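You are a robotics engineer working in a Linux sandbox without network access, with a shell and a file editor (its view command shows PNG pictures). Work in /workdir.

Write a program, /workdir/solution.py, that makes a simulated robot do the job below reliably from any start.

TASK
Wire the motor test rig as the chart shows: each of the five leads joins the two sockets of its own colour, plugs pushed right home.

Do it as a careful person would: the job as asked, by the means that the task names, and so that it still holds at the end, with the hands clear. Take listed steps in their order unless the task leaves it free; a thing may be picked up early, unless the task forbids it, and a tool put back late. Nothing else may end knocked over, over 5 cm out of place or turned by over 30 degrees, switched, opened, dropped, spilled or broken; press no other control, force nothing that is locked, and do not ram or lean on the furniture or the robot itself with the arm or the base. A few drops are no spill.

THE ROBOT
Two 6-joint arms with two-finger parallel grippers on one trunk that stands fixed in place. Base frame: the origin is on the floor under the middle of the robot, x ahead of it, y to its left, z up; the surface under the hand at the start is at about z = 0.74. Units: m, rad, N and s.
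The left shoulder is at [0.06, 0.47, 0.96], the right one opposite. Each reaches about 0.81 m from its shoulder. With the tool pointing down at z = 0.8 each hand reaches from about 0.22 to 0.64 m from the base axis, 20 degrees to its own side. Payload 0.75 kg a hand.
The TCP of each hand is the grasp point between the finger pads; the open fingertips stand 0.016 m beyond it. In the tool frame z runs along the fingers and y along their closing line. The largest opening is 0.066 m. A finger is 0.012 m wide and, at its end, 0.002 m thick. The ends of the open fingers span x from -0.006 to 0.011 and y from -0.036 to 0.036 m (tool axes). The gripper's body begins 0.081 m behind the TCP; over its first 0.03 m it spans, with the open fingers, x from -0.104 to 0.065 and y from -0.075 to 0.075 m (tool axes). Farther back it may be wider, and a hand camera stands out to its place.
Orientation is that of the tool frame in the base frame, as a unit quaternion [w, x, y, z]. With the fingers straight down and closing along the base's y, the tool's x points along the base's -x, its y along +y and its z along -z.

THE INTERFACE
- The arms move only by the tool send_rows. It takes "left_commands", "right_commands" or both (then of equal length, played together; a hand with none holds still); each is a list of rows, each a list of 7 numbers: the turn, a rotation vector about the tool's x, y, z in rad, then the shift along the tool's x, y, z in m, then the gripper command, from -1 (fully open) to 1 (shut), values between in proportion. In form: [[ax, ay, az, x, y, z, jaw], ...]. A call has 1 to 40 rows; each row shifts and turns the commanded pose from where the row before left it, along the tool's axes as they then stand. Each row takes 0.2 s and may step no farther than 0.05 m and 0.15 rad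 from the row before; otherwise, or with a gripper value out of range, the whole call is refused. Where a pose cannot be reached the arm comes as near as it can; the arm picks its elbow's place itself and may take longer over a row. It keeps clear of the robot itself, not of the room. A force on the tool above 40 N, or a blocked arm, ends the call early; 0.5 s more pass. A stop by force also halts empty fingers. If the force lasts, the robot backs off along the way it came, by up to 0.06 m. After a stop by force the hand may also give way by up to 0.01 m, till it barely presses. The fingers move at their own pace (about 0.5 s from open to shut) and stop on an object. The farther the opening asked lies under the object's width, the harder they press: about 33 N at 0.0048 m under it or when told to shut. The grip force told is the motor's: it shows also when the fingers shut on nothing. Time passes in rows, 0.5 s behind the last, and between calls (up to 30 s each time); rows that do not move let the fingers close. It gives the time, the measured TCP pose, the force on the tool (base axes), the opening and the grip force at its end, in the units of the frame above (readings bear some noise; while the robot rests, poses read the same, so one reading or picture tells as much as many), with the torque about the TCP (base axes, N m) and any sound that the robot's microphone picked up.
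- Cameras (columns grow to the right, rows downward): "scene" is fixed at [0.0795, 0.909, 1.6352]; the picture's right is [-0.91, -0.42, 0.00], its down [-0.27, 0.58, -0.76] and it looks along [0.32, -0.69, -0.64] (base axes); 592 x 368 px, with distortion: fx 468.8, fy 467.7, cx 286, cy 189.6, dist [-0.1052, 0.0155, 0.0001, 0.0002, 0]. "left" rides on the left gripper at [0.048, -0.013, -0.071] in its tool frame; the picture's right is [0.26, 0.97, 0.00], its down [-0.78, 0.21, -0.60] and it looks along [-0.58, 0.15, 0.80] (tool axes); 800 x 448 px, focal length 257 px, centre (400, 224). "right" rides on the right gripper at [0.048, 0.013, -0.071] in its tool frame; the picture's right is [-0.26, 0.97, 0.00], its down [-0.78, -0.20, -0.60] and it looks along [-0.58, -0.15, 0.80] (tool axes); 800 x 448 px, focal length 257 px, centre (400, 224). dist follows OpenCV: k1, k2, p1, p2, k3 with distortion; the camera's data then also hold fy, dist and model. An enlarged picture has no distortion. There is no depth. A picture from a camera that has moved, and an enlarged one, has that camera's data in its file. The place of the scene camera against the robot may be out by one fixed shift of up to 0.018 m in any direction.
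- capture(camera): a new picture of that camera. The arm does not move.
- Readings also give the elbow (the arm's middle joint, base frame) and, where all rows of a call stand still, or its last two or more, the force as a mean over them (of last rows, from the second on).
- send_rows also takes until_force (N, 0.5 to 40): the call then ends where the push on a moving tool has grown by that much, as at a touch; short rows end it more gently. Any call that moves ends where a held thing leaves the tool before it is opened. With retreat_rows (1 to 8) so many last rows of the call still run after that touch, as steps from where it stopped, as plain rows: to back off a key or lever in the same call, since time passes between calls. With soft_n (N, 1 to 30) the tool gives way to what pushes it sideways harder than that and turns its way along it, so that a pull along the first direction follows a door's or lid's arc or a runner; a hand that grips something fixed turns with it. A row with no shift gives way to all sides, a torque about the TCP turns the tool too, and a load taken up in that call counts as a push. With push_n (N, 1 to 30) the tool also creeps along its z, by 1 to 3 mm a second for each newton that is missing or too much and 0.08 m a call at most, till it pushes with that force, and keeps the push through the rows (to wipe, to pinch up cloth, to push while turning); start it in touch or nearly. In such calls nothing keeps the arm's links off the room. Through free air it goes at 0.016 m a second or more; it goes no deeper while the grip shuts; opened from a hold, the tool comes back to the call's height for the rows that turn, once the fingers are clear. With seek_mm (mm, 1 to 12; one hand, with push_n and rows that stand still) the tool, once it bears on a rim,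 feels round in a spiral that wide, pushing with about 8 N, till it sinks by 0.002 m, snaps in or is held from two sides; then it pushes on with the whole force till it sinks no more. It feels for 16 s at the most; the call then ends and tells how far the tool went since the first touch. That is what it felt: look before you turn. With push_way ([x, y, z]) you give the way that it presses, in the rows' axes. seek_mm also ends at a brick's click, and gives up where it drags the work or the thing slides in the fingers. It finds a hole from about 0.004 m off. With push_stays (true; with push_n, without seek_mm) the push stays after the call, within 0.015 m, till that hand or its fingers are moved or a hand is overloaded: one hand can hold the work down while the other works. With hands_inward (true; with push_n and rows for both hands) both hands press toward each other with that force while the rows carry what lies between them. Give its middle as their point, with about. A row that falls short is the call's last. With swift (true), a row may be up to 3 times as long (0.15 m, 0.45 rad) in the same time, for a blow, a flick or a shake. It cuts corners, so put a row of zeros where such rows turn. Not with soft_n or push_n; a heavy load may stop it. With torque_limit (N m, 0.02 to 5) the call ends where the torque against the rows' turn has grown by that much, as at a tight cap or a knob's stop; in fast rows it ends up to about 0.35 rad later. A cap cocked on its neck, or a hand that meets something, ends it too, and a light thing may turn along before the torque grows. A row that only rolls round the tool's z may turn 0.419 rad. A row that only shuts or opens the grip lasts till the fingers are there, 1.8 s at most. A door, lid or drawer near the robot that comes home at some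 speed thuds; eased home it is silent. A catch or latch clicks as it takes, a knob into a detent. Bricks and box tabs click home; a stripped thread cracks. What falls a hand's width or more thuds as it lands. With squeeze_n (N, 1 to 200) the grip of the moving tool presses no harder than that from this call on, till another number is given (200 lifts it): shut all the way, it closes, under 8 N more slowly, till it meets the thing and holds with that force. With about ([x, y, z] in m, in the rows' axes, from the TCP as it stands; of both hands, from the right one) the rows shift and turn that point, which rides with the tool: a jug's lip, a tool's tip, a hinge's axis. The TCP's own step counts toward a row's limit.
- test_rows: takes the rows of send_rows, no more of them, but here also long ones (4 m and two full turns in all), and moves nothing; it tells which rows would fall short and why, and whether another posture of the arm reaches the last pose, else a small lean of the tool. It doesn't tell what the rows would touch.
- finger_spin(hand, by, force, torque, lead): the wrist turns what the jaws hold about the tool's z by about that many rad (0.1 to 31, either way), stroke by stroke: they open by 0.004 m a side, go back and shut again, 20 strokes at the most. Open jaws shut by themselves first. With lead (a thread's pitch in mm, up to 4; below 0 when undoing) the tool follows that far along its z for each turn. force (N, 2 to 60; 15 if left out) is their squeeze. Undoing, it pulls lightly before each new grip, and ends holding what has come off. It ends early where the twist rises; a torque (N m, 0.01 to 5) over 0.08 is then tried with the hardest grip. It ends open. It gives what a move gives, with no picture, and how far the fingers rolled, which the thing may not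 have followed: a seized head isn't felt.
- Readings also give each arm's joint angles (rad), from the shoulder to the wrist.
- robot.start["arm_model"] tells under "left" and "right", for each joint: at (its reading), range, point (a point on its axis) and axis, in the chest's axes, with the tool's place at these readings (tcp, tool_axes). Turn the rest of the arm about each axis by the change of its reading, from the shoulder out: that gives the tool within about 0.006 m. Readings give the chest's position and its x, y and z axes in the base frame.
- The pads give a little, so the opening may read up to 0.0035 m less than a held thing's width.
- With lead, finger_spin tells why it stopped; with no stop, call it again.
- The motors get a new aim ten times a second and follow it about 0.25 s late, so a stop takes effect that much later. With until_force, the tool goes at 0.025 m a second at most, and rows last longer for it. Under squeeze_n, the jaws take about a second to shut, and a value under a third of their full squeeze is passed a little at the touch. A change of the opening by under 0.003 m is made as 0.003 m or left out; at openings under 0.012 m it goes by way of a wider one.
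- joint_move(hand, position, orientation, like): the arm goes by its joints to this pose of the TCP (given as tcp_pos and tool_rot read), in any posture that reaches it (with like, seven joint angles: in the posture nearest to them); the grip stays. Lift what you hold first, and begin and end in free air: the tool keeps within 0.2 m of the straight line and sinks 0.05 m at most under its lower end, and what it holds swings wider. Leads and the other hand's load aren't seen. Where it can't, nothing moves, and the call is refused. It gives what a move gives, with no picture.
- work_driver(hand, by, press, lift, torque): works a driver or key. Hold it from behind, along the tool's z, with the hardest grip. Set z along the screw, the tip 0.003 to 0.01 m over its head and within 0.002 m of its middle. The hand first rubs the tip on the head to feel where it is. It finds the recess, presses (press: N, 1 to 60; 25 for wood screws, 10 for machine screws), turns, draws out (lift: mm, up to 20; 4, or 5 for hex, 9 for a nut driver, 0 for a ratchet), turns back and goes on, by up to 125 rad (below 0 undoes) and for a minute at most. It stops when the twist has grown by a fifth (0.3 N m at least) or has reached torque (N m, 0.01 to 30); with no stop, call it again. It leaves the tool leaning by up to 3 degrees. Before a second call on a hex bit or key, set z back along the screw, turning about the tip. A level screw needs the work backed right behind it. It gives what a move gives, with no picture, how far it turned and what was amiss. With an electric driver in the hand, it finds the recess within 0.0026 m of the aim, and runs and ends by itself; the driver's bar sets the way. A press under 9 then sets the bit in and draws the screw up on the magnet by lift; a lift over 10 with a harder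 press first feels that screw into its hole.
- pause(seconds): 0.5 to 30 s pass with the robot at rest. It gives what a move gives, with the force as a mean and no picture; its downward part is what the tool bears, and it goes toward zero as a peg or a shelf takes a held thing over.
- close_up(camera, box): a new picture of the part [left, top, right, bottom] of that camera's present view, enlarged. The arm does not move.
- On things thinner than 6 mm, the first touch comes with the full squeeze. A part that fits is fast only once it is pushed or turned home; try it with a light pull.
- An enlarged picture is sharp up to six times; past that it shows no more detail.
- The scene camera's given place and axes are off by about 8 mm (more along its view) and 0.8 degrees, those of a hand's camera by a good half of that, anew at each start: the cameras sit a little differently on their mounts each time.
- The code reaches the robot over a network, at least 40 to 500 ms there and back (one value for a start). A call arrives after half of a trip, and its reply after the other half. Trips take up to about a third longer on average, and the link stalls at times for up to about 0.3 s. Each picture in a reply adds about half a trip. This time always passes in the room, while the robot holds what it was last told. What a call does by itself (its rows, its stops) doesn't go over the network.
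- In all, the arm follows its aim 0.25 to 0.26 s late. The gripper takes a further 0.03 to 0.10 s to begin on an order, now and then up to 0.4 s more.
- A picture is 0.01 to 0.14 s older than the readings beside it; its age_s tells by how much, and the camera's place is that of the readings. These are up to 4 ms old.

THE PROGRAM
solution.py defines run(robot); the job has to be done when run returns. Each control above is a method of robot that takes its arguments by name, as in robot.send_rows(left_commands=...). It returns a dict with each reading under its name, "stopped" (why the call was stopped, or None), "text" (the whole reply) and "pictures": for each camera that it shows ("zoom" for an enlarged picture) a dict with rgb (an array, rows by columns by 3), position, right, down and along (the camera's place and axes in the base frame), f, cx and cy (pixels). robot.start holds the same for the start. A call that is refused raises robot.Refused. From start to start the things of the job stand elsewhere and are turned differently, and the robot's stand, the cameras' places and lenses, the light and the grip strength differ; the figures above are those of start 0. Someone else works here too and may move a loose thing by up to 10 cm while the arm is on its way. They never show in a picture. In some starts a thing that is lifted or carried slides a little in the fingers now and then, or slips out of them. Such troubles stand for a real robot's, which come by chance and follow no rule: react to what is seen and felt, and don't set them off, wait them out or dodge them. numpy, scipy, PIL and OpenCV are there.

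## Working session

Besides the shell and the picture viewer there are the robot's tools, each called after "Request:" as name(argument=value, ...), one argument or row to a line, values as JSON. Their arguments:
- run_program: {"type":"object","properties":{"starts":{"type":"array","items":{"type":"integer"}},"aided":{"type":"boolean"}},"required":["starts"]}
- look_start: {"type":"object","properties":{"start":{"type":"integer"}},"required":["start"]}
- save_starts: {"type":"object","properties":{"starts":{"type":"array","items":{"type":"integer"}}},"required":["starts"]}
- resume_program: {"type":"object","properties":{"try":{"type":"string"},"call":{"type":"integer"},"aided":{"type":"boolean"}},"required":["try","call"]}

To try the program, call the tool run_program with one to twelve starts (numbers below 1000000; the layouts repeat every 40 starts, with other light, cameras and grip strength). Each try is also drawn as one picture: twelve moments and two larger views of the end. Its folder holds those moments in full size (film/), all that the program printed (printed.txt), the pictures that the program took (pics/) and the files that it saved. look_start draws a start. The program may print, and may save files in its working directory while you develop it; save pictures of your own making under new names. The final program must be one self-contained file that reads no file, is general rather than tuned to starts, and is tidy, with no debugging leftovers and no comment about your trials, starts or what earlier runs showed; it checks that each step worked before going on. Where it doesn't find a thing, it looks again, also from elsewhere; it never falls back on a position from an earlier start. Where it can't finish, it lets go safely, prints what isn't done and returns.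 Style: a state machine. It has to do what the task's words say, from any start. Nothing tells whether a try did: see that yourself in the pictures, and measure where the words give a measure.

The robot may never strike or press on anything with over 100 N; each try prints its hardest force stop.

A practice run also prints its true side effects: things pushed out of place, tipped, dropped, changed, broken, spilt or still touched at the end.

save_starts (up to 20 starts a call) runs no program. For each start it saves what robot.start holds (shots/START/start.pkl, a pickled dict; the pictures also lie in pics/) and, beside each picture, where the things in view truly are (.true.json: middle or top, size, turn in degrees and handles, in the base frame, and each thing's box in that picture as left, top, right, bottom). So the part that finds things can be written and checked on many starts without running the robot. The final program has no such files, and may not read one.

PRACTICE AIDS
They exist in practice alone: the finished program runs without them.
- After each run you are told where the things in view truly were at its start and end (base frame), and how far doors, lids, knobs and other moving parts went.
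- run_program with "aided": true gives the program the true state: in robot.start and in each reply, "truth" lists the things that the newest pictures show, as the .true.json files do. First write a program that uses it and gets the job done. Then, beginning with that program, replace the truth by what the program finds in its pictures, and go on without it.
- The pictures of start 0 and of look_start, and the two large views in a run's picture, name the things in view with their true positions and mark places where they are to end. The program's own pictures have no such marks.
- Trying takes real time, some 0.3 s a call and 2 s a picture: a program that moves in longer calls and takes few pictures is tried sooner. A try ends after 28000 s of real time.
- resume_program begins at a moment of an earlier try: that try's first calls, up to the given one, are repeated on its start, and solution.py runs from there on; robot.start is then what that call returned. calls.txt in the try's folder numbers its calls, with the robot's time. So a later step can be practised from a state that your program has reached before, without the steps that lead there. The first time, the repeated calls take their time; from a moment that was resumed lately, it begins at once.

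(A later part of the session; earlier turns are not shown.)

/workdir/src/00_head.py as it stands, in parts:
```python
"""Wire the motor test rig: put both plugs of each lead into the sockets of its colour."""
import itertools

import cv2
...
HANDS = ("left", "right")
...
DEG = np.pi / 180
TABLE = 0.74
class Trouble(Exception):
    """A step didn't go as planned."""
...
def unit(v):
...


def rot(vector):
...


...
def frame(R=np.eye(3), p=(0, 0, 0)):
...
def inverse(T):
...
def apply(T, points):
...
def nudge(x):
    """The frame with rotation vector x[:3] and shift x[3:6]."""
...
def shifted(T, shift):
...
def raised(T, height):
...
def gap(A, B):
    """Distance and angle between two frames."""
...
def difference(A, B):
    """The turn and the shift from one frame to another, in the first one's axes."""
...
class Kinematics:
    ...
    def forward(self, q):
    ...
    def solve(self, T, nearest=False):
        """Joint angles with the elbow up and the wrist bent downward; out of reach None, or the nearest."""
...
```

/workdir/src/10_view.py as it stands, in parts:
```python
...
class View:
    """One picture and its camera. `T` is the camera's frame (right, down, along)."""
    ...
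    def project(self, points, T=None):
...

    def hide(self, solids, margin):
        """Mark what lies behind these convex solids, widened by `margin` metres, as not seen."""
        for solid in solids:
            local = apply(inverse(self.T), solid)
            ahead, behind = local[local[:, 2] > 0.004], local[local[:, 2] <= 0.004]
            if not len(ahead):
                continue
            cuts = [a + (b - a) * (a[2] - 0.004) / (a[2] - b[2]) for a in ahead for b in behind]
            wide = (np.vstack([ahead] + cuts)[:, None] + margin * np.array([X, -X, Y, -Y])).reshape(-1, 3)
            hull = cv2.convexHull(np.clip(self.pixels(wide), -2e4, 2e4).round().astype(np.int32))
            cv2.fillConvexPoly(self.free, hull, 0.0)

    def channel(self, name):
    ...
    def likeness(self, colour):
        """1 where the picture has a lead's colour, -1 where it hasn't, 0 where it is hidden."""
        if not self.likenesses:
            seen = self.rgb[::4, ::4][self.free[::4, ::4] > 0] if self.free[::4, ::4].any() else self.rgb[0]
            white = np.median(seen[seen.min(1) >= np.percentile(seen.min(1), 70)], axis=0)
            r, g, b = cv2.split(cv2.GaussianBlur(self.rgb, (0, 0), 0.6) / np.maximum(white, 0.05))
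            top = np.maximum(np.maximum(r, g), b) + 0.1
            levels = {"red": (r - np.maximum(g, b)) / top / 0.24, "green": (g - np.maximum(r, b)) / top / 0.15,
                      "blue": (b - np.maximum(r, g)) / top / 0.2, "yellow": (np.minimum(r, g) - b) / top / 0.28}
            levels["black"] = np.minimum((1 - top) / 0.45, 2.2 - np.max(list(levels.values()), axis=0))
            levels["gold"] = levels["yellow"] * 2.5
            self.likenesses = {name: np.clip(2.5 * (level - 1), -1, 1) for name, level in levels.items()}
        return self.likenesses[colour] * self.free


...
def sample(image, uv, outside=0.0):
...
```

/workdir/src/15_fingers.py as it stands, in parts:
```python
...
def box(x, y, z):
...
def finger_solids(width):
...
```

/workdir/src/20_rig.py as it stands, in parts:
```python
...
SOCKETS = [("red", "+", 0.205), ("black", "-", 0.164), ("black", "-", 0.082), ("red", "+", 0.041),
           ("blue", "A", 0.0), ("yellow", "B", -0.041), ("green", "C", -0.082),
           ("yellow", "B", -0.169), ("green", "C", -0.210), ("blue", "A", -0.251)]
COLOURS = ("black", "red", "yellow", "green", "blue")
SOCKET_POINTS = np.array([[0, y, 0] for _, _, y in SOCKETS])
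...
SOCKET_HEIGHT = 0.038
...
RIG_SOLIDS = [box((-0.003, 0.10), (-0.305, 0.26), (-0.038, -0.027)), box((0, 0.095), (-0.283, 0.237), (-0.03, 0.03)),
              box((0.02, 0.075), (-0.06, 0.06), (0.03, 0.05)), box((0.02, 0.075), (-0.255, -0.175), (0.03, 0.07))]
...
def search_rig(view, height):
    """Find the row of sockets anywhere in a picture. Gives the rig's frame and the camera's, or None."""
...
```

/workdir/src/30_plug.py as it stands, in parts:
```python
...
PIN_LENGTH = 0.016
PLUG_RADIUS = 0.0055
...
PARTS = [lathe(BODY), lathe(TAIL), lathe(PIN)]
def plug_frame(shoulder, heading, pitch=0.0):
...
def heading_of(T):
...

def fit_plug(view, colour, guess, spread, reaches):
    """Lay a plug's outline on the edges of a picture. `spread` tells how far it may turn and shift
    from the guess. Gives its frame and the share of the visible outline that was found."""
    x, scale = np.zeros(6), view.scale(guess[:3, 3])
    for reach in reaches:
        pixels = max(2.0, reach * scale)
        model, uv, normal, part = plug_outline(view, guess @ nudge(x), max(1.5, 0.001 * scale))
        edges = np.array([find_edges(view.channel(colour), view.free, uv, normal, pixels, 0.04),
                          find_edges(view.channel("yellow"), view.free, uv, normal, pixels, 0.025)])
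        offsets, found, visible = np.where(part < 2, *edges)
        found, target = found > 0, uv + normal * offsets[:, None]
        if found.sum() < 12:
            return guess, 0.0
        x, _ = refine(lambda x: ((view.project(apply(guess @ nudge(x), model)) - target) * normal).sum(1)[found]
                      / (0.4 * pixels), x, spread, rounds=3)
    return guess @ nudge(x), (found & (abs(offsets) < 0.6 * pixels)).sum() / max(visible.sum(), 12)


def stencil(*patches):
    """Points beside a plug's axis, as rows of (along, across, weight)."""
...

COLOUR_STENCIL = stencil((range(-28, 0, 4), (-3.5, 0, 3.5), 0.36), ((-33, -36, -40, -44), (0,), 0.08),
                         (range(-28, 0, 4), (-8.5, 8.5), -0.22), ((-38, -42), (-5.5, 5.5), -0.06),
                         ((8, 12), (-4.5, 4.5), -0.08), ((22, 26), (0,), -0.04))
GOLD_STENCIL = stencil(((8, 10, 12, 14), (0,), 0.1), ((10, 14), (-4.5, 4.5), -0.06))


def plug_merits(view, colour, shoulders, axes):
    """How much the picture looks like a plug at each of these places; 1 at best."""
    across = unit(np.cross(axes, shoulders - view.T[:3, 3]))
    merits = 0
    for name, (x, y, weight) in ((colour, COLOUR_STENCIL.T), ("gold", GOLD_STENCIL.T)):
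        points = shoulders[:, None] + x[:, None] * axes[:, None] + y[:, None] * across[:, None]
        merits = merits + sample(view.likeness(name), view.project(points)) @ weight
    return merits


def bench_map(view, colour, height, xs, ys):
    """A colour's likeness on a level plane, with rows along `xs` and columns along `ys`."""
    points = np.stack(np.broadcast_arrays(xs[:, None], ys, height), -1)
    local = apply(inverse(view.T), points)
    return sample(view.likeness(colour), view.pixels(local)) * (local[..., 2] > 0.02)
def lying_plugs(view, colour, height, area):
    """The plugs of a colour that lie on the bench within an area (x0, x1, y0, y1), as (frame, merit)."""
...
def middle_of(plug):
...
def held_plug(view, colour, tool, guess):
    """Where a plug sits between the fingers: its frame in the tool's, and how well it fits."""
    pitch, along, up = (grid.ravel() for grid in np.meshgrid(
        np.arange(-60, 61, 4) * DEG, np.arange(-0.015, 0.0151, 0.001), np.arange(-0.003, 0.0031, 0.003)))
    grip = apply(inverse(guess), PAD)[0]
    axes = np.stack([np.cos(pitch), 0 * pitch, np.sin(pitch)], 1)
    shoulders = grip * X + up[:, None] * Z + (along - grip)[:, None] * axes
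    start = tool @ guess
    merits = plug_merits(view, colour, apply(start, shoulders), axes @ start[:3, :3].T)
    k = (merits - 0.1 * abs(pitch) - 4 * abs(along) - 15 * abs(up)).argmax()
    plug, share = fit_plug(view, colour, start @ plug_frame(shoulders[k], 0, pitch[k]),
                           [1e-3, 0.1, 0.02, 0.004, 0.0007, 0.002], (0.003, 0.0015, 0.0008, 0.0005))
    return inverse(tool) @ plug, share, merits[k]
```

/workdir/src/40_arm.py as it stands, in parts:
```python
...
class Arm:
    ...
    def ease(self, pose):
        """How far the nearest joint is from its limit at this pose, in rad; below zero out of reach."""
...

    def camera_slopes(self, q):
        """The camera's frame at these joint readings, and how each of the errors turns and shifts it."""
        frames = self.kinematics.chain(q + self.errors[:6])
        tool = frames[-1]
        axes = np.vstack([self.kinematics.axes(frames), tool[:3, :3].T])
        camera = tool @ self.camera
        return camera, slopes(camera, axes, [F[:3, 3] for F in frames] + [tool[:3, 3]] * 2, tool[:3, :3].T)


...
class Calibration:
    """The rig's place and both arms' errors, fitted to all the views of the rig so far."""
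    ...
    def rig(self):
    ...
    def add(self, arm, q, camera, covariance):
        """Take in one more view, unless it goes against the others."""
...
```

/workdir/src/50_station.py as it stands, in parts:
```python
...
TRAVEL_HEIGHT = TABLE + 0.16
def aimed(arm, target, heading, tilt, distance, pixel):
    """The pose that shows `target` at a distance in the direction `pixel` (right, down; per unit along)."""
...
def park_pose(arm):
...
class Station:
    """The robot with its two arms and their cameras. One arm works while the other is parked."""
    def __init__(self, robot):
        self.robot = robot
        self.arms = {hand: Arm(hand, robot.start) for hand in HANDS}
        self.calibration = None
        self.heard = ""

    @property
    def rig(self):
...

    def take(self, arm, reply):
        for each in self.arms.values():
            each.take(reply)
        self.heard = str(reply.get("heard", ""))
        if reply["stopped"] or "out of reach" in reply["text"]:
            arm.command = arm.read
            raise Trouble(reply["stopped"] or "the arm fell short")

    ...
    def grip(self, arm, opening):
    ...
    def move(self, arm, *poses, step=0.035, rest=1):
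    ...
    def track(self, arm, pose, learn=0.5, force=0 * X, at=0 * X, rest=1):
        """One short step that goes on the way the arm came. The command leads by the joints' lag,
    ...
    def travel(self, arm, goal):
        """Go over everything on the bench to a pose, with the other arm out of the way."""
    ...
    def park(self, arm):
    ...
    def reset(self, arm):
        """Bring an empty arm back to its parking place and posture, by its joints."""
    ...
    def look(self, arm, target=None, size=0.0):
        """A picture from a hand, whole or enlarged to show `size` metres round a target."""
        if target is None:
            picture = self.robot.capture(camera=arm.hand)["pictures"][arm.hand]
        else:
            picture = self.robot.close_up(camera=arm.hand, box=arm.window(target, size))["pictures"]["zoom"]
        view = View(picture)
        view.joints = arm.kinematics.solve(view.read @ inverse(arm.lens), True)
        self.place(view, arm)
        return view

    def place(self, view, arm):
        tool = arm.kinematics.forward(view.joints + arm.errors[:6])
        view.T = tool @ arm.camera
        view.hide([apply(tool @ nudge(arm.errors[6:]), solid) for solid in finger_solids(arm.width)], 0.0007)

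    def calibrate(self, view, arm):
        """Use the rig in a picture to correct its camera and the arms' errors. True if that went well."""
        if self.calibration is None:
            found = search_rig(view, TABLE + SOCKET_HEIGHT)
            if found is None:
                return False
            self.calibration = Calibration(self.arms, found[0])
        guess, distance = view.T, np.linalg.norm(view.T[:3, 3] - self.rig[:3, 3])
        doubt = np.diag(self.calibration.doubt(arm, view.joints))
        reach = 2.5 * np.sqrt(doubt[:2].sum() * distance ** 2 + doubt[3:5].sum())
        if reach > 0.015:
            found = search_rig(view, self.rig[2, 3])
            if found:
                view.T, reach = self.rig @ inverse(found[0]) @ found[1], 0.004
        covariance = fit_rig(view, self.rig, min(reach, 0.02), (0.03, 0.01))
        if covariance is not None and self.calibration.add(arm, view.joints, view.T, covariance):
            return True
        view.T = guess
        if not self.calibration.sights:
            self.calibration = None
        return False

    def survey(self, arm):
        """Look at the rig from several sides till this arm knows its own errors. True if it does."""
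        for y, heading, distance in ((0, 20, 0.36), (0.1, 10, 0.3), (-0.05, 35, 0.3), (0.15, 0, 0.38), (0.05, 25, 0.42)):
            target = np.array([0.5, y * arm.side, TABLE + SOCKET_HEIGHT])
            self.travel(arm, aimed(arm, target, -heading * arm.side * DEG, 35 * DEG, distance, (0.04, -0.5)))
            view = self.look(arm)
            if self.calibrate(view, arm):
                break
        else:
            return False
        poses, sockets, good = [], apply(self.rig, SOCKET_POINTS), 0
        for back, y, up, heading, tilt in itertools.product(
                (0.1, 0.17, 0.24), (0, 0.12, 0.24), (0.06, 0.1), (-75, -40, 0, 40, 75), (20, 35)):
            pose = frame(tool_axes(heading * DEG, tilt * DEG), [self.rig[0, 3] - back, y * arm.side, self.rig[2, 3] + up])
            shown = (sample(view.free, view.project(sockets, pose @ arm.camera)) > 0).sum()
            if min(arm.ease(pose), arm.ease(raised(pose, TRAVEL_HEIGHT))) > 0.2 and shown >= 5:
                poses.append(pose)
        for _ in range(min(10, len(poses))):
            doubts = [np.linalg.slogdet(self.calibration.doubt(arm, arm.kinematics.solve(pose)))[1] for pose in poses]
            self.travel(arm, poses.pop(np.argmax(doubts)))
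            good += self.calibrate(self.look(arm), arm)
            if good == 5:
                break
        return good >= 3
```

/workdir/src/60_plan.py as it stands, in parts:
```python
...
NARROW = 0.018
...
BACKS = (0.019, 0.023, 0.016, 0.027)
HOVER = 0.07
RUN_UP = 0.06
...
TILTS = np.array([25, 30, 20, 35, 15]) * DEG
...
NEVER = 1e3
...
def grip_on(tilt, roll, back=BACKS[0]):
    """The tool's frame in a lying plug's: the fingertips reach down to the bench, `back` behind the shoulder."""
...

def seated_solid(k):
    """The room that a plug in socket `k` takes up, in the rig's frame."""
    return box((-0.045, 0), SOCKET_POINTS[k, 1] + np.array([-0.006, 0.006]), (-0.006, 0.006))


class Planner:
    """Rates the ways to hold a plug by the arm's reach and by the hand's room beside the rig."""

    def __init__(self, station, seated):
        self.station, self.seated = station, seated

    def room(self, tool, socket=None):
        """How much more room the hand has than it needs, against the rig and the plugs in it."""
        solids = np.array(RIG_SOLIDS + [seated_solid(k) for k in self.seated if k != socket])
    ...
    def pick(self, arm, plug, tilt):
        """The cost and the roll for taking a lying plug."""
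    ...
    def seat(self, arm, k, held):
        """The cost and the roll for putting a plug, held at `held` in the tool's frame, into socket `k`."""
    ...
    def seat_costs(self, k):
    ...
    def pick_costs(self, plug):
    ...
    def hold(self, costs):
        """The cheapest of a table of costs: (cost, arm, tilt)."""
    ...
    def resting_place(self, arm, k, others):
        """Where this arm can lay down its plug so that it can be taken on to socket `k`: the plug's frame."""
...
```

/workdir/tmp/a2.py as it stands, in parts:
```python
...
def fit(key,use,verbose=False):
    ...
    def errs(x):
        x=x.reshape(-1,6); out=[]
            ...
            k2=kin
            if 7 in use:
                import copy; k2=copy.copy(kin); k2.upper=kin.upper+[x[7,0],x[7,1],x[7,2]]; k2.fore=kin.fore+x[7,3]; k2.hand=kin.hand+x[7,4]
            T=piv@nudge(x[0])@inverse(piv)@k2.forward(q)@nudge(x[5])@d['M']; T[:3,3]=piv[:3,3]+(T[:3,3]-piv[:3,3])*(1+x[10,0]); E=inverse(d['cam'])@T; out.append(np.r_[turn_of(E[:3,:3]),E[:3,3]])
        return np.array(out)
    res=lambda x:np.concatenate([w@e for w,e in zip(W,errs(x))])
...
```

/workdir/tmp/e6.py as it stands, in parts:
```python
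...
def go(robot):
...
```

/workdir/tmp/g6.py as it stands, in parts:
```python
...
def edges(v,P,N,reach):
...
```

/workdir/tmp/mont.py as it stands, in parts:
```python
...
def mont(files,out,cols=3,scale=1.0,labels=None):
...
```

```bash
cd /workdir && python3 - <<'E'
s=open('src/00_head.py').read()
s=s.replace('import itertools\n','import copy\nimport itertools\n')
open('src/00_head.py','w').write(s)
s=open('src/10_view.py').read()
s=s.replace('''    def hide(self, solids, margin):
        """Mark what lies behind these convex solids, widened by `margin` metres, as not seen."""
        for solid in solids:''','''    def without(self, solids, margin):
        """This picture with what lies behind these convex solids, widened by `margin` metres, as not seen."""
        view = copy.copy(self)
        view.free = self.free.copy()
        for solid in solids:''')
s=s.replace('''            cv2.fillConvexPoly(self.free, hull, 0.0)
''','''            cv2.fillConvexPoly(view.free, hull, 0.0)
        return view

    def shows(self, points):
        return (sample(self.free, self.project(points)) > 0.5) & (apply(inverse(self.T), points)[:, 2] > 0.02)
''')
s=s.replace('''            self.likenesses = {name: np.clip(2.5 * (level - 1), -1, 1) for name, level in levels.items()}''','''            self.likenesses.update({name: np.clip(2.5 * (level - 1), -1, 1) for name, level in levels.items()})''')
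open('src/10_view.py','w').write(s)

s=open('src/30_plug.py').read()
s=s.replace('''def fit_plug(view, colour, guess, spread, reaches):''','''def fit_plug(view, colour, guess, spread, reaches, with_pin=True):''')
s=s.replace('''        offsets, found, visible = np.where(part < 2, *edges)
''','''        offsets, found, visible = np.where(part < 2, edges[0], edges[1] * with_pin)
''')
s=s.replace('''COLOUR_STENCIL = stencil((range(-28, 0, 4), (-3.5, 0, 3.5), 0.36), ((-33, -36, -40, -44), (0,), 0.08),
                         (range(-28, 0, 4), (-8.5, 8.5), -0.22), ((-38, -42), (-5.5, 5.5), -0.06),
                         ((8, 12), (-4.5, 4.5), -0.08), ((22, 26), (0,), -0.04))
GOLD_STENCIL = stencil(((8, 10, 12, 14), (0,), 0.1), ((10, 14), (-4.5, 4.5), -0.06))


def plug_merits(view, colour, shoulders, axes):
    """How much the picture looks like a plug at each of these places; 1 at best."""
    across = unit(np.cross(axes, shoulders - view.T[:3, 3]))
    merits = 0
    for name, (x, y, weight) in ((colour, COLOUR_STENCIL.T), ("gold", GOLD_STENCIL.T)):
        points = shoulders[:, None] + x[:, None] * axes[:, None] + y[:, None] * across[:, None]
        merits = merits + sample(view.likeness(name), view.project(points)) @ weight
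    return merits
''','''COLOUR_STENCIL = stencil((range(-28, 0, 4), (-3.5, 0, 3.5), 0.36), ((-33, -36, -40, -44), (0,), 0.08),
                         (range(-28, 0, 4), (-8.5, 8.5), -0.22), ((-38, -42), (-5.5, 5.5), -0.06),
                         ((8, 12), (-4.5, 4.5), -0.08), ((22, 26), (0,), -0.04))
GOLD_STENCIL = stencil(((8, 10, 12, 14), (0,), 0.1), ((10, 14), (-4.5, 4.5), -0.06))
REAR_STENCIL = stencil((range(-29, -19), (-4.3, 4.3), 0.35), (range(-36, -8, 3), (0,), 0.2),
                       (range(-42, -32), (-4.7, 4.7), -0.3), (range(-30, -14, 3), (-8, 8), -0.15))


def match(view, colour, pattern, shoulders, axes):
    """How well a colour follows a stencil laid along each of these plugs."""
    across = unit(np.cross(axes, shoulders - view.T[:3, 3]))
    x, y, weight = pattern.T
    points = shoulders[:, None] + x[:, None] * axes[:, None] + y[:, None] * across[:, None]
    return sample(view.likeness(colour), view.project(points)) @ weight


def plug_merits(view, colour, shoulders, axes):
    """How much the picture looks like a plug at each of these places; 1 at best."""
    return match(view, colour, COLOUR_STENCIL, shoulders, axes) + match(view, "gold", GOLD_STENCIL, shoulders, axes)
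''')
s=s.replace('''    return inverse(tool) @ plug, share, merits[k]
''','''    return inverse(tool) @ plug, share


def plug_in_socket(view, colour, socket):
    """How far a socket's plug stands out from home, or None if no plug is seen there."""
    outs = np.arange(-0.002, 0.0165, 0.001)
    axes = np.tile(socket[:3, 0], (len(outs), 1))
    merits = match(view, colour, REAR_STENCIL, socket[:3, 3] - outs[:, None] * axes, axes)
    plug, share = fit_plug(view, colour, socket @ frame(p=-outs[merits.argmax()] * X),
                           [1e-3, 0.01, 0.02, 0.003, 0.0007, 0.0003], (0.002, 0.001, 0.0007), with_pin=False)
    out = -apply(inverse(socket), plug[:3, 3])[0]
    trace("socket", round(merits.max(), 2), round(share, 2), mm([outs[merits.argmax()], out]))
    return out if merits.max() + share > 0.9 else None


def seated_solid(k):
    """The room that a plug in socket `k` takes up, in the rig's frame."""
    return box((-0.045, 0), SOCKET_POINTS[k, 1] + np.array([-0.006, 0.006]), (-0.006, 0.006))
''')
open('src/30_plug.py','w').write(s)

s=open('src/60_plan.py').read()
a=s.index('def seated_solid'); b=s.index('class Planner'); s=s[:a]+s[b:]
s=s.replace('''    def __init__(self, station, seated):
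        self.station, self.seated = station, seated''','''    def __init__(self, station):
        self.station = station''').replace('self.seated','self.station.seated').replace('HOVER = 0.07','HOVER = 0.05')
open('src/60_plan.py','w').write(s)

s=open('src/50_station.py').read()
s=s.replace('''        self.heard = ""

''','''        self.seated = set()
        self.heard = ""

''')
s=s.replace('self.heard = str(reply.get("heard", ""))','self.heard += str(reply.get("heard", ""))')
s=s.replace('''    def take(self, arm, reply):''','''    def seated_solids(self):
        return [apply(self.rig, seated_solid(k)) for k in self.seated]

    def take(self, arm, reply):''')
s=s.replace('''        view = View(picture)
        view.joints = arm.kinematics.solve(view.read @ inverse(arm.lens), True)
        self.place(view, arm)
        return view

    def place(self, view, arm):
        tool = arm.kinematics.forward(view.joints + arm.errors[:6])
        view.T = tool @ arm.camera
        view.hide([apply(tool @ nudge(arm.errors[6:]), solid) for solid in finger_solids(arm.width)], 0.0007)

    def calibrate(self, view, arm):
        """Use the rig in a picture to correct its camera and the arms' errors. True if that went well."""
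        if self.calibration is None:
            found = search_rig(view, TABLE + SOCKET_HEIGHT)
            if found is None:
                return False
            self.calibration = Calibration(self.arms, found[0])
        guess, distance = view.T, np.linalg.norm(view.T[:3, 3] - self.rig[:3, 3])
        doubt = np.diag(self.calibration.doubt(arm, view.joints))
''','''        return arm.view(picture)

    def calibrate(self, view, arm):
        """Use the rig in a picture to correct the arms' errors. Gives the rig's frame in the camera's, or None."""
        if self.calibration is None:
            found = search_rig(view, TABLE + SOCKET_HEIGHT)
            if found is None:
                return None
            self.calibration = Calibration(self.arms, found[0])
        view = view.without(self.seated_solids(), 0.001)
        distance = np.linalg.norm(view.T[:3, 3] - self.rig[:3, 3])
        doubt = np.diag(self.calibration.doubt(arm, view.joints))
''')
s=s.replace('''        if covariance is not None and self.calibration.add(arm, view.joints, view.T, covariance):
            return True
        view.T = guess
        if not self.calibration.sights:
            self.calibration = None
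        return False
''','''        seen = inverse(view.T) @ self.rig
        if covariance is not None and self.calibration.add(arm, view.joints, view.T, covariance):
            return seen
        if not self.calibration.sights:
            self.calibration = None
        return None

    def sight_socket(self, arm, k):
        """Where a socket near the hand is, as this arm reckons in its present posture."""
        seen = self.calibrate(self.look(arm), arm)
        trace("sight", seen is not None and mm(difference(self.socket(k), arm.pose @ arm.camera @ seen @ frame(p=SOCKET_POINTS[k]))))
        return self.socket(k) if seen is None else arm.pose @ arm.camera @ seen @ frame(p=SOCKET_POINTS[k])
''')
s=s.replace('''            if self.calibrate(view, arm):
                break''','''            if self.calibrate(view, arm) is not None:
                break''').replace('good += self.calibrate(self.look(arm), arm)','good += self.calibrate(self.look(arm), arm) is not None')
s=s.replace('''        return good >= 3''','''        trace("survey", good, _, self.calibration.x[:4], np.round(arm.errors * 1000, 1), arm.mount[:3, 3], arm.mount_share)
        return good >= 3''')
s=s.replace('''    def survey(self, arm):''','''    def view_from_above(self, point, distance, turn=0.0):
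        """Bring the better placed hand over a point, looking down on it. Gives the arm."""
        choices = []
        for arm, heading, tilt in itertools.product(self.arms.values(), (0, -25, 25), (0, 12, 24)):
            pose = aimed(arm, point, turn + heading * DEG, tilt * DEG, distance, (0, -0.5))
            at_work = gap(arm.pose, park_pose(arm))[0] > 0.05
            choices.append((min(arm.ease(pose), 0.3) + 0.05 * at_work - 0.002 * (tilt + abs(heading)), arm, pose))
        _, arm, pose = max(choices, key=lambda choice: choice[0])
        self.travel(arm, pose)
        return arm

    def survey(self, arm):''')
open('src/50_station.py','w').write(s)

s=open('src/40_arm.py').read()
s=s.replace('''    def camera_slopes(self, q):''','''    def view(self, picture):
        """A picture from this hand, with its camera where it really is and the fingers masked."""
        view = View(picture)
        view.joints = self.kinematics.solve(view.read @ inverse(self.lens), True)
        tool = self.kinematics.forward(view.joints + self.errors[:6])
        view.T = tool @ self.camera
        return view.without([apply(tool @ nudge(self.errors[6:]), solid) for solid in finger_solids(self.width)], 0.0007)

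    def camera_slopes(self, q):''')
open('src/40_arm.py','w').write(s)
E
cat > src/70_bench.py <<'E'


# ---------------------------------------------------------------- what lies on the bench

LOOK_DISTANCE, LOOK_SIZE = 0.22, 0.085
LANDMARKS = np.array([[0.016, 0, 0], [-0.015, 0.009, 0], [-0.015, -0.009, 0], [-0.045, 0, 0]])


class Lying:
    """A plug seen on the bench. `crowding` tells, for each of BACKS, how much lies where the fingers would go."""

    def __init__(self, colour, plug, merit=1.0, crowding=np.zeros(len(BACKS))):
        self.colour, self.frame, self.merit, self.crowding = colour, plug, merit, crowding
        self.middle, self.fresh = middle_of(plug), True


def crowding_of(view, plug):
    view = view.without([apply(plug, part) for part in PARTS], 0.0008)
    footprint = box(np.arange(-0.002, 0.0111, 0.001), (-0.012, -0.0105, -0.009, -0.0075, 0.0075, 0.009, 0.0105, 0.012), [-0.003])
    uv = view.project(apply(plug, footprint - np.outer(BACKS, X)[:, None]))
    return (np.max([sample(view.likeness(colour), uv) for colour in COLOURS], axis=0) > 0.2).mean(1)


class Bench:
    """The loose plugs, as last seen."""

    def __init__(self, station):
        self.station, self.plugs = station, []

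    def open_sockets(self, colour):
        return [k for k, socket in enumerate(SOCKETS) if socket[0] == colour and k not in self.station.seated]

    def loose(self, colour):
        return [plug for plug in self.plugs if plug.colour == colour]

    def missing(self, colour):
        return len(self.loose(colour)) < len(self.open_sockets(colour))

    def disturb(self):
        for plug in self.plugs:
            plug.fresh = False

    def read(self, view, point, reach):
        """Take in what a picture shows within `reach` of a point."""
        station = self.station
        view = view.without([apply(station.rig, solid) for solid in RIG_SOLIDS] + station.seated_solids(), 0.0)
        area = (point[0] - reach, point[0] + reach, point[1] - reach, point[1] + reach)
        self.plugs = [plug for plug in self.plugs if not view.shows(apply(plug.frame, LANDMARKS)).all()
                      or abs(plug.middle - point).max() > reach - 0.02]
        for colour in filter(self.open_sockets, COLOURS):
            for plug, merit in lying_plugs(view, colour, station.table + PLUG_RADIUS, area):
                trace("  saw", colour, mm(middle_of(plug)[:2]), round(heading_of(plug) / DEG), round(merit, 2), level=1)
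                if merit > 0.68:
                    self.note(Lying(colour, plug, merit, crowding_of(view, plug)))

    def note(self, new):
        same = [plug for plug in self.loose(new.colour) if np.linalg.norm(plug.middle - new.middle) < 0.02]
        if all(not plug.fresh or plug.merit < new.merit + 0.1 for plug in same):
            self.plugs = [plug for plug in self.plugs if plug not in same] + [new]
        ranked = sorted(self.loose(new.colour), key=lambda plug: -plug.merit - 0.15 * plug.fresh)
        self.plugs = [plug for plug in self.plugs if plug not in ranked[len(self.open_sockets(new.colour)):]]

    def look_at(self, point, turn=0.0):
        arm = self.station.view_from_above(point, LOOK_DISTANCE, turn)
        self.read(self.station.look(arm, point, LOOK_SIZE), point, 0.17)

    def spots(self):
        """Points from which the whole bench in front of the rig is seen, in an order that is short to go."""
        rows = self.station.rig[0, 3] - np.array([0.04, 0.14, 0.24])
        return [np.array([x, y, self.station.table]) for n, y in enumerate((-0.36, -0.18, 0, 0.18, 0.36))
                for x in rows[::(-1) ** n]]
E
cat > src/80_job.py <<'E'


# ---------------------------------------------------------------- the job

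CARRY_HEIGHT = SOCKET_HEIGHT + 0.048
HOME = 0.003
MISS_OFFSETS = np.array([[0, 0, 0], [0, 0, 0], [0, 0, 2], [0, 0, -2], [0, 2, 0], [0, -2, 0]]) / 1000
SPANS = {"blue": ("yellow", "green"), "red": ("black",)}
MOST_PICKS, MOST_TROUBLES = 45, 20


class Job:
    """The state machine. Each state does one step, checks it, and gives the next state."""

    def __init__(self, robot):
        self.robot, self.station = robot, Station(robot)
        self.bench, self.planner = Bench(self.station), Planner(self.station)
        self.arm = self.plug = self.tilt = self.relay = self.k = None
        self.held = self.roll = self.socket = self.bias = None
        self.picks = self.troubles = self.misses = self.checks = 0
        self.failures = dict.fromkeys(COLOURS, 0)
        self.searches = dict.fromkeys(COLOURS, 0)
        self.last_seen, self.unsure = {}, set()

    def run(self):
        state = self.survey
        while state:
            try:
                trace(state.__name__.upper(), level=1)
                state = state()
            except (Trouble, self.robot.Refused) as trouble:
                print(f"{state.__name__}: {trouble}")
                self.troubles += 1
                state = self.recover if state != self.finish else None

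    # ---- finding things

    def survey(self):
        for arm in self.station.arms.values():
            self.arm = arm
            if not self.station.survey(arm):
                raise Trouble("the rig isn't seen well")
        return self.scan

    def scan(self):
        for spot in self.bench.spots():
            if any(map(self.bench.missing, COLOURS)):
                self.bench.look_at(spot)
        trace("scan", [(p.colour, mm(p.middle[:2]), round(p.merit, 2), p.crowding.min().round(2)) for p in self.bench.plugs])
        return self.choose

    def search(self, colour):
        """Look for a plug, first where one was last seen, and each time from another side."""
        turn = (0, 60, -60)[self.searches[colour]] * DEG
        near = self.last_seen.get(colour, self.station.rig[:3, 3])
        for spot in sorted(self.bench.spots(), key=lambda spot: np.linalg.norm(spot - near)):
            self.bench.look_at(spot, turn)
            if not self.bench.missing(colour):
                return
        self.searches[colour] += 1

    # ---- choosing

    def choose(self):
        bench = self.bench
        if self.picks > MOST_PICKS or self.troubles > MOST_TROUBLES:
            return self.finish
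        if self.unsure:
            return self.check
        for colour in COLOURS:
            if bench.missing(colour) and self.searches[colour] < (1 if bench.plugs else 3):
                trace("search", colour)
                self.search(colour)
                return self.choose
        options = [self.option(plug) for plug in bench.plugs]
        options = [option for option in options if option[0] < NEVER / 2]
        if not options:
            self.checks += 1
            self.unsure = set(self.station.seated)
            return self.check if self.checks == 1 and self.unsure else self.finish
        _, self.plug, self.k, self.arm, self.tilt, self.relay = min(options, key=lambda option: option[0])
        self.last_seen[self.plug.colour] = self.plug.middle
        if self.plug.fresh:
            return self.take
        bench.look_at(self.plug.middle)
        if self.plug in bench.plugs:
            bench.plugs.remove(self.plug)
        return self.choose

    def option(self, plug):
        """The best way to go on with a plug: (cost, plug, socket, arm, tilt, whether it is laid down on the way)."""
        bench, station = self.bench, self.station
        sockets = bench.open_sockets(plug.colour)
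        mates = [other.middle[1] for other in bench.loose(plug.colour) if other is not plug]
        leftmost = plug.middle[1] > mates[0] if mates else plug.frame[1, 0] > 0
        k = sockets[0 if leftmost else -1]
        picks, seats = self.planner.pick_costs(plug.frame), self.planner.seat_costs(k)
        relay = picks.min() + seats.min() + 5 < (picks + seats).min()
        cost, arm, tilt = self.planner.hold(picks + (seats.min() + 5 if relay else seats))
        before = -apply(inverse(station.rig), plug.middle)[0]
        cost += 4 * before - 120 * max(0, 0.09 - before) + 15 * plug.crowding.min() + 2 * self.failures[plug.colour]
        cost += 3 * any(map(bench.open_sockets, SPANS.get(plug.colour, ()))) - 4 * (len(sockets) == 1)
        return cost, plug, k, arm, tilt, relay

    # ---- taking a plug

    def holding(self):
        return self.arm.opening == 0 and self.arm.width > 0.006

    def find_again(self):
        """Look closely at the chosen plug. False if it no longer lies there."""
        old = self.plug
        self.bench.disturb()
        self.bench.read(self.station.look(self.arm, old.middle, 0.04), old.middle, 0.05)
        for plug in self.bench.loose(old.colour):
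            if plug.fresh and gap(plug.frame, old.frame)[0] < 0.012 and gap(plug.frame, old.frame)[1] < 0.25:
                self.plug = plug
                return True
        if old in self.bench.plugs:
            self.bench.plugs.remove(old)
        return False

    def take(self):
        station, arm = self.station, self.arm
        self.picks += 1
        roll = self.planner.pick(arm, self.plug.frame, self.tilt)[1]
        trace("take", self.plug.colour, mm(self.plug.middle[:2]), round(heading_of(self.plug.frame) / DEG), "->", self.k,
              arm.hand, round(self.tilt / DEG), round(roll / DEG), "relay" * int(self.relay), self.plug.crowding.round(2))

        def over(height, back=BACKS[0]):
            lying = plug_frame([*self.plug.frame[:2, 3], station.table + PLUG_RADIUS], heading_of(self.plug.frame))
            return shifted(lying @ grip_on(self.tilt, roll, back), height * Z)

        arm.opening = NARROW
        station.travel(arm, over(HOVER))
        station.track(arm, over(0.035), rest=2)
        if not self.find_again():
            trace("gone")
            return self.choose
        order = np.roll(np.arange(len(BACKS)), self.failures[self.plug.colour])
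        back = BACKS[min(zip(self.plug.crowding + 0.02 * order, range(len(BACKS))))[1]]
        for height in (0.022, 0.013, 0.006):
            station.track(arm, over(height, back))
        station.track(arm, over(-0.001, back), learn=0)
        down = (arm.pose - over(0, back))[:3, 3]
        station.grip(arm, 0)
        nominal = inverse(grip_on(self.tilt, 0, back))
        self.held, share = self.look_at_held(nominal)
        trace("  grip", round(back * 1000), self.plug.crowding.round(2), "off", mm(down), "w", arm.width, self.tell_held(nominal), round(share, 2))
        if not 0.008 < arm.width < 0.0115:
            self.failures[self.plug.colour] += 1
            return self.let_go
        if share < 0.5:
            self.held = nominal
        self.bench.plugs.remove(self.plug)
        self.misses, self.bias = 0, np.zeros(3)
        return self.lift

    def tell_held(self, nominal):
        D = inverse(nominal) @ self.held
        return "held %s pitch %.0f" % (mm(D[:3, 3]), np.arcsin(D[2, 0]) / DEG)

    def look_at_held(self, guess):
        view = self.station.look(self.arm, apply(self.arm.pose @ guess, -0.008 * X), 0.03)
        return held_plug(view, self.plug.colour, self.arm.pose, guess)

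    def let_go(self):
        """Open the fingers a little and draw the hand up."""
        self.station.grip(self.arm, NARROW + 0.003)
        self.station.move(self.arm, shifted(self.arm.pose, 0.07 * Z))
        self.bench.disturb()
        return self.choose

    def lift(self):
        station, arm = self.station, self.arm
        self.bench.disturb()
        above = raised(arm.pose, station.table + CARRY_HEIGHT)
        away = min(0, station.rig[0, 3] - 0.085 - above[0, 3])
        toward = np.clip(station.socket(self.k)[1, 3] - above[1, 3], away, -away)
        station.move(arm, shifted(arm.pose, 0.055 * Z), shifted(above, [away, toward, 0]), step=0.02)
        if not self.holding():
            raise Trouble("the plug slipped out")
        return self.lay_down if self.relay else self.carry

    def lowered(self, pose):
        """This pose, so low that the fingers or the held plug nearly touch the bench."""
        points = np.vstack([apply(self.held, np.vstack(PARTS))] + finger_solids(NARROW))
        return shifted(pose, (self.station.table + 0.003 - apply(pose, points)[:, 2].min()) * Z)

    def lower(self):
        goal = self.lowered(self.arm.pose)
        self.station.move(self.arm, shifted(goal, 0.025 * Z), step=0.02)
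        for height in (0.012, 0.004, 0):
            self.station.track(self.arm, shifted(goal, height * Z))

    def lay_down(self):
        """Put the plug where it can be taken well, by this hand or the other."""
        station, arm = self.station, self.arm
        place = self.planner.resting_place(arm, self.k, [plug.frame for plug in self.bench.plugs])
        if place is not None:
            trace("lay", mm(middle_of(place)[:2]), round(heading_of(place) / DEG))
            height = station.table + CARRY_HEIGHT
            station.move(arm, raised(arm.pose, height), raised(place @ grip_on(TILTS[0], 0), height), step=0.02)
        self.lower()
        self.bench.note(Lying(self.plug.colour, arm.pose @ self.held))
        return self.let_go

    # ---- plugging it in

    def aim(self, depth, aside=0 * X):
        """The tool's pose with the pin's tip so deep in the socket."""
        plug = frame(rot(X * self.roll), (depth - PIN_LENGTH) * X + aside - self.bias)
        return self.socket @ plug @ inverse(self.held)

    def tip(self):
        return apply(inverse(self.socket) @ self.arm.pose @ self.held, PIN_LENGTH * X) + self.bias

    def bear(self, depth, aside, force):
        self.station.track(self.arm, self.aim(depth, aside), 0, force * self.socket[:3, 0], self.socket[:3, 3])

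    def carry(self):
        station, arm = self.station, self.arm
        cost, self.roll = self.planner.seat(arm, self.k, self.held)
        if cost > 15 or self.misses >= len(MISS_OFFSETS):
            self.failures[self.plug.colour] += 1
            return self.lay_down
        self.socket = station.socket(self.k)
        start = self.aim(-0.045)
        if gap(arm.pose, start)[0] > 0.035:
            height = station.table + CARRY_HEIGHT
            station.move(arm, raised(arm.pose, height), raised(start, height), step=0.02)
        station.move(arm, start, self.aim(-0.028), step=0.015)
        return self.line_up

    def line_up(self):
        station, arm = self.station, self.arm
        station.track(arm, self.aim(-0.02))
        station.track(arm, self.aim(-0.014), rest=3)
        if not self.holding():
            raise Trouble("the plug slipped out")
        self.socket = station.sight_socket(arm, self.k)
        before = self.held
        held, share = self.look_at_held(before)
        if share > 0.5:
            self.held = held
        trace("  line", self.tell_held(before), round(share, 2), "roll", round(self.roll / DEG), "tip", mm(self.tip()))
        if np.linalg.norm(self.tip() + 0.014 * X) > 0.006 or gap(before, self.held)[1] > 0.1:
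            return self.back_off
        return self.enter

    def back_off(self):
        self.misses += 1
        self.station.move(self.arm, self.arm.pose @ frame(p=-0.03 * self.held[:3, 0]), step=0.01)
        return self.carry

    def enter(self):
        """Lead the pin into the hole with a light push."""
        station, arm, aside = self.station, self.arm, MISS_OFFSETS[self.misses]
        for depth in (-0.009, -0.006, -0.004, -0.003, -0.0025):
            station.track(arm, self.aim(depth, aside))
            if depth > -0.005 and np.linalg.norm((self.tip() - aside)[1:]) < 0.001:
                break
        tips = [self.tip()]
        for depth, force in ((0, 0), (0.002, 1), (0.003, 4), (0.004, 7), (0.004, 9)):
            self.bear(depth, aside, force)
            tips.append(self.tip())
            if self.tip()[0] > 0.003:
                trace("  in", " |".join(map(mm, tips)))
                return self.push
        trace("  MISS", " |".join(map(mm, tips)))
        ray = unit(self.tip() - apply(inverse(self.socket), (arm.pose @ arm.camera)[:3, 3]))
        self.bias = self.bias - np.clip(self.tip()[0], -0.003, 0.003) * ray / max(ray[0], 0.5)
        self.bear(0, aside, 0)
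        return self.back_off

    def push(self):
        """Push straight on, harder and harder, till the plug snaps home."""
        station, arm = self.station, self.arm
        aside, force, station.heard = self.tip() * [0, 1, 1], 4, ""
        steps = []
        try:
            for _ in range(16):
                force += 2.5 * (np.linalg.norm(arm.force) < 33)
                self.bear(self.tip()[0] + 0.001, aside, force)
                steps.append("%.1f/%.0f" % (self.tip()[0] * 1000, np.linalg.norm(arm.force)))
                if "snap" in station.heard or self.tip()[0] > PIN_LENGTH + 0.006:
                    break
            self.bear(self.tip()[0], aside, 0)
        except Trouble as trouble:
            print(f"push: {trouble}")
        trace("  push", *steps, station.heard or "NO SNAP", mm(self.tip()))
        if "snap" not in station.heard and self.holding():
            out = plug_in_socket(station.look(arm, apply(self.socket, -0.02 * X), 0.03), self.plug.colour, self.socket)
            if out is None or out > 0.013:
                return self.back_off
        return self.release

    def release(self):
        station, arm = self.station, self.arm
        station.grip(arm, NARROW + 0.003)
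        station.move(arm, arm.pose @ frame(p=-0.06 * Z), step=0.015, rest=3)
        station.seated.add(self.k)
        self.checks = 0
        return self.judge(arm, self.k)

    def judge(self, arm, k):
        """See whether a socket has its plug right home, and give the state that follows from it."""
        station, colour = self.station, SOCKETS[k][0]
        self.unsure.discard(k)
        socket = station.sight_socket(arm, k)
        out = plug_in_socket(station.look(arm, apply(socket, -0.02 * X), 0.035), colour, socket)
        if out is None:
            station.seated.discard(k)
            self.failures[colour] += 1
            self.last_seen[colour] = socket[:3, 3]
        elif out > HOME:
            self.k, self.plug = k, Lying(colour, station.socket(k) @ frame(p=-out * X))
            return self.take_in_socket
        return self.choose

    def take_in_socket(self):
        """Grip a plug that sticks in its socket short of home."""
        station = self.station
        self.picks += 1
        _, arm, tilt = self.planner.hold(self.planner.seat_costs(self.k))
        self.arm, self.held = arm, inverse(grip_on(tilt, 0, BACKS[1]))
        self.roll, self.socket, self.bias = self.planner.seat(arm, self.k, self.held)[1], station.socket(self.k), 0 * X
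        depth = apply(inverse(self.socket) @ self.plug.frame, PIN_LENGTH * X)[0]
        arm.opening = NARROW + 0.003
        station.travel(arm, self.aim(depth - 0.025, 0.04 * Z))
        for step in (0.6, 0.35, 0.15, 0):
            station.track(arm, self.aim(depth - 0.025 * step, 0.04 * step * Z))
        station.grip(arm, 0)
        station.seated.discard(self.k)
        return self.push if self.holding() else self.release

    def check(self):
        """Look at the sockets that aren't known to be right."""
        k = min(self.unsure)
        self.arm = self.station.view_from_above(apply(self.station.socket(k), -0.02 * X), 0.16)
        return self.judge(self.arm, k)

    # ---- when things go wrong, and the end

    def recover(self):
        """Let go of the plug where it does no harm, and bring the arms back to their parking places."""
        station, arm = self.station, self.arm
        if self.troubles > MOST_TROUBLES + 3:
            return self.finish
        self.bench.disturb()
        if self.plug is not None and arm.opening == 0:
            self.last_seen[self.plug.colour] = arm.pose[:3, 3]
            self.failures[self.plug.colour] += 1
            try:
                if self.holding() and arm.pose[0, 3] < station.rig[0, 3] - 0.04:
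                    self.lower()
            finally:
                station.grip(arm, NARROW + 0.003)
        for arm in station.arms.values():
            if gap(arm.pose, park_pose(arm))[0] > 0.05:
                station.move(arm, raised(arm.pose, TRAVEL_HEIGHT), step=0.02)
                station.reset(arm)
        return self.choose if self.picks else self.survey

    def finish(self):
        for k, (colour, label, _) in enumerate(SOCKETS):
            if k not in self.station.seated:
                print(f"not done: socket {k + 1} from the left ({colour}, {label}) has no plug")
        for arm in self.station.arms.values():
            arm.opening = max(arm.opening, NARROW)
            self.station.park(arm)
        trace("END", sorted(self.station.seated), "picks", self.picks, "troubles", self.troubles)
E
cat > src/90_run.py <<'E'


def run(robot):
    Job(robot).run()
E
cat > tmp/explib.py <<'E'
import pickle,time
np.set_printoptions(precision=4,suppress=True,linewidth=200)
def reading_pose(r,h):
    q=r[h+'_tool_rot']; return frame(Rotation.from_quat(list(q[1:])+[q[0]]).as_matrix(),r[h+'_tcp_pos'])
def joints(r,h): return np.array(r[h+'_joint angles'])[[0,1,3,4,5,6]]
def brief(r): return ' | '.join(l for l in r['text'].split('\n') if not l.startswith(('left_','right_','chest','clock')) and 'joints allow' not in l)
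def mm(v): return ' '.join('%.1f'%(1000*x) for x in v)
REC=None
def trace(*a,level=0):
    if REC is None:
        if level<=globals().get('VERBOSE',0): print(*a)
    else:
        with open('trace.txt','a') as f: print('%s%d'%('.'*level,len(REC.log)),*a,file=f)
class Rec:
    """records all calls"""
    def __init__(s,robot): s._r=robot; s.start=robot.start; s.Refused=robot.Refused; s.log=[]; s.st=None; s.truth=robot.start.get('truth')
    def __getattr__(s,n):
        f=getattr(s._r,n)
        def g(**k):
            r=f(**k); d=dict(r); st=s.st
            if r.get('truth'): s.truth=r['truth']
            e=dict(name=n,args=k,reply=d,cmd={h:a.command for h,a in st.arms.items()})
            if d.get('pictures'):
                d['pictures']={c:dict(p,rgb=cv2.imencode('.jpg',np.ascontiguousarray(p['rgb']),[cv2.IMWRITE_JPEG_QUALITY,97,cv2.IMWRITE_JPEG_SAMPLING_FACTOR,cv2.IMWRITE_JPEG_SAMPLING_FACTOR_444])[1]) for c,p in d['pictures'].items()}
                e['x']=st.calibration and st.calibration.x; e['cov']=st.calibration and st.calibration.covariance; e['seated']=set(st.seated)
            if r.get('stopped') or 'out of reach' in r.get('text',''): trace('STOP',brief(r)[:300])
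            s.log.append(e); return r
        return g
    def save(s): pickle.dump(dict(start=dict(s.start),log=s.log),open('log.pkl','wb'))
def true_plugs(truth):
    out=[]
    for t in truth:
        if t['name'].endswith('plug'):
            c=t['name'].split()[0]; ends=[e for l in truth if l['name']==c+' lead' for e in l['corners']]
            if not ends: continue
            e=min(ends,key=lambda e:np.linalg.norm(np.subtract(e,t['centre']))); d=np.subtract(t['centre'],e)
            hd=np.arctan2(d[1],d[0]); out.append((c,plug_frame(np.array(t['centre'])+0.011*unit(d*[1,1,0]),hd)))
    return out
E
cat > tmp/dev.py <<'E'
def run(robot):
    global REC
    cv2.setNumThreads(1); t=time.time()
    REC=Rec(robot); job=Job(REC); REC.st=job.station
    try: job.run()
    finally:
        REC.save(); print('seated',len(job.station.seated),'picks',job.picks,'troubles',job.troubles,'real %.0f cpu %.0f'%(time.time()-t,time.process_time()))
E
cat > tmp/lib.py <<'E'
import glob,sys,pickle,os,time
import numpy as np
for _f in sorted(glob.glob('/workdir/src/*.py'))+['/workdir/tmp/explib.py']:
    exec(compile(open(_f).read(),_f,'exec'),globals())
sys.path.insert(0,'/workdir/tmp')
from mont import mont
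class Fake:
    def __init__(s,start): s.start=start
def load(run):
    D=pickle.load(open(glob.glob(f'/workdir/runs/{run}*/log.pkl')[0],'rb')); return Station(Fake(D['start'])),D
def picture(D,i):
    p=dict(list(D['log'][i]['reply']['pictures'].values())[0])
    if p['rgb'].ndim<3: p['rgb']=cv2.imdecode(p['rgb'],1)
    return p
def logview(st,D,i):
    c=D['log'][i]; a=st.arms[c['args']['camera']]
    r=[k['reply'] for k in D['log'][:i] if 'left_tcp_pos' in k['reply']][-1]
    for b in st.arms.values(): b.take(r)
    if c.get('x') is not None:
        st.calibration=Calibration(st.arms,np.eye(4)); st.calibration.x=c['x']; st.calibration.covariance=c['cov']; st.seated=set(c['seated'])
        for h,e in zip(HANDS,c['x'][4:].reshape(2,12)): st.arms[h].errors=e
    return a.view(picture(D,i)),a
def show(v,pts=(),mask=True):
    im=(np.clip(v.rgb,0,1)**0.7*255).astype(np.uint8)[:,:,::-1].copy()
    if mask: cv2.drawContours(im,cv2.findContours((v.free<.5).astype(np.uint8),cv2.RETR_LIST,cv2.CHAIN_APPROX_NONE)[0],-1,(255,0,255),1)
    for uv,c in pts:
        for p in np.reshape(uv,(-1,2)):
            if np.all(np.abs(p)<5000): cv2.circle(im,(int(round(p[0]*16)),int(round(p[1]*16))),12,c,-1,cv2.LINE_AA,4)
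    return im[::-1,::-1].copy()
E
cat > tmp/pv.py <<'E'
exec(open('/workdir/tmp/lib.py').read())
# pv.py RUN cols scale idx...   (idx: the last picture taken before that call number)
st,D=load(sys.argv[1]); P=[i for i,c in enumerate(D['log']) if c['reply'].get('pictures')]
sel=[max(p for p in P if p<=int(a)) for a in sys.argv[4:]]
if not sel: print(P)
else: mont([(255*(picture(D,i)['rgb'][::-1,::-1,::-1]/255.)**0.75).astype(np.uint8) for i in sel],'/workdir/tmp/o.png',int(sys.argv[2]),float(sys.argv[3]),sel)
E
tmp/build.sh tmp/dev.py
```

```text
1600 solution.py
```

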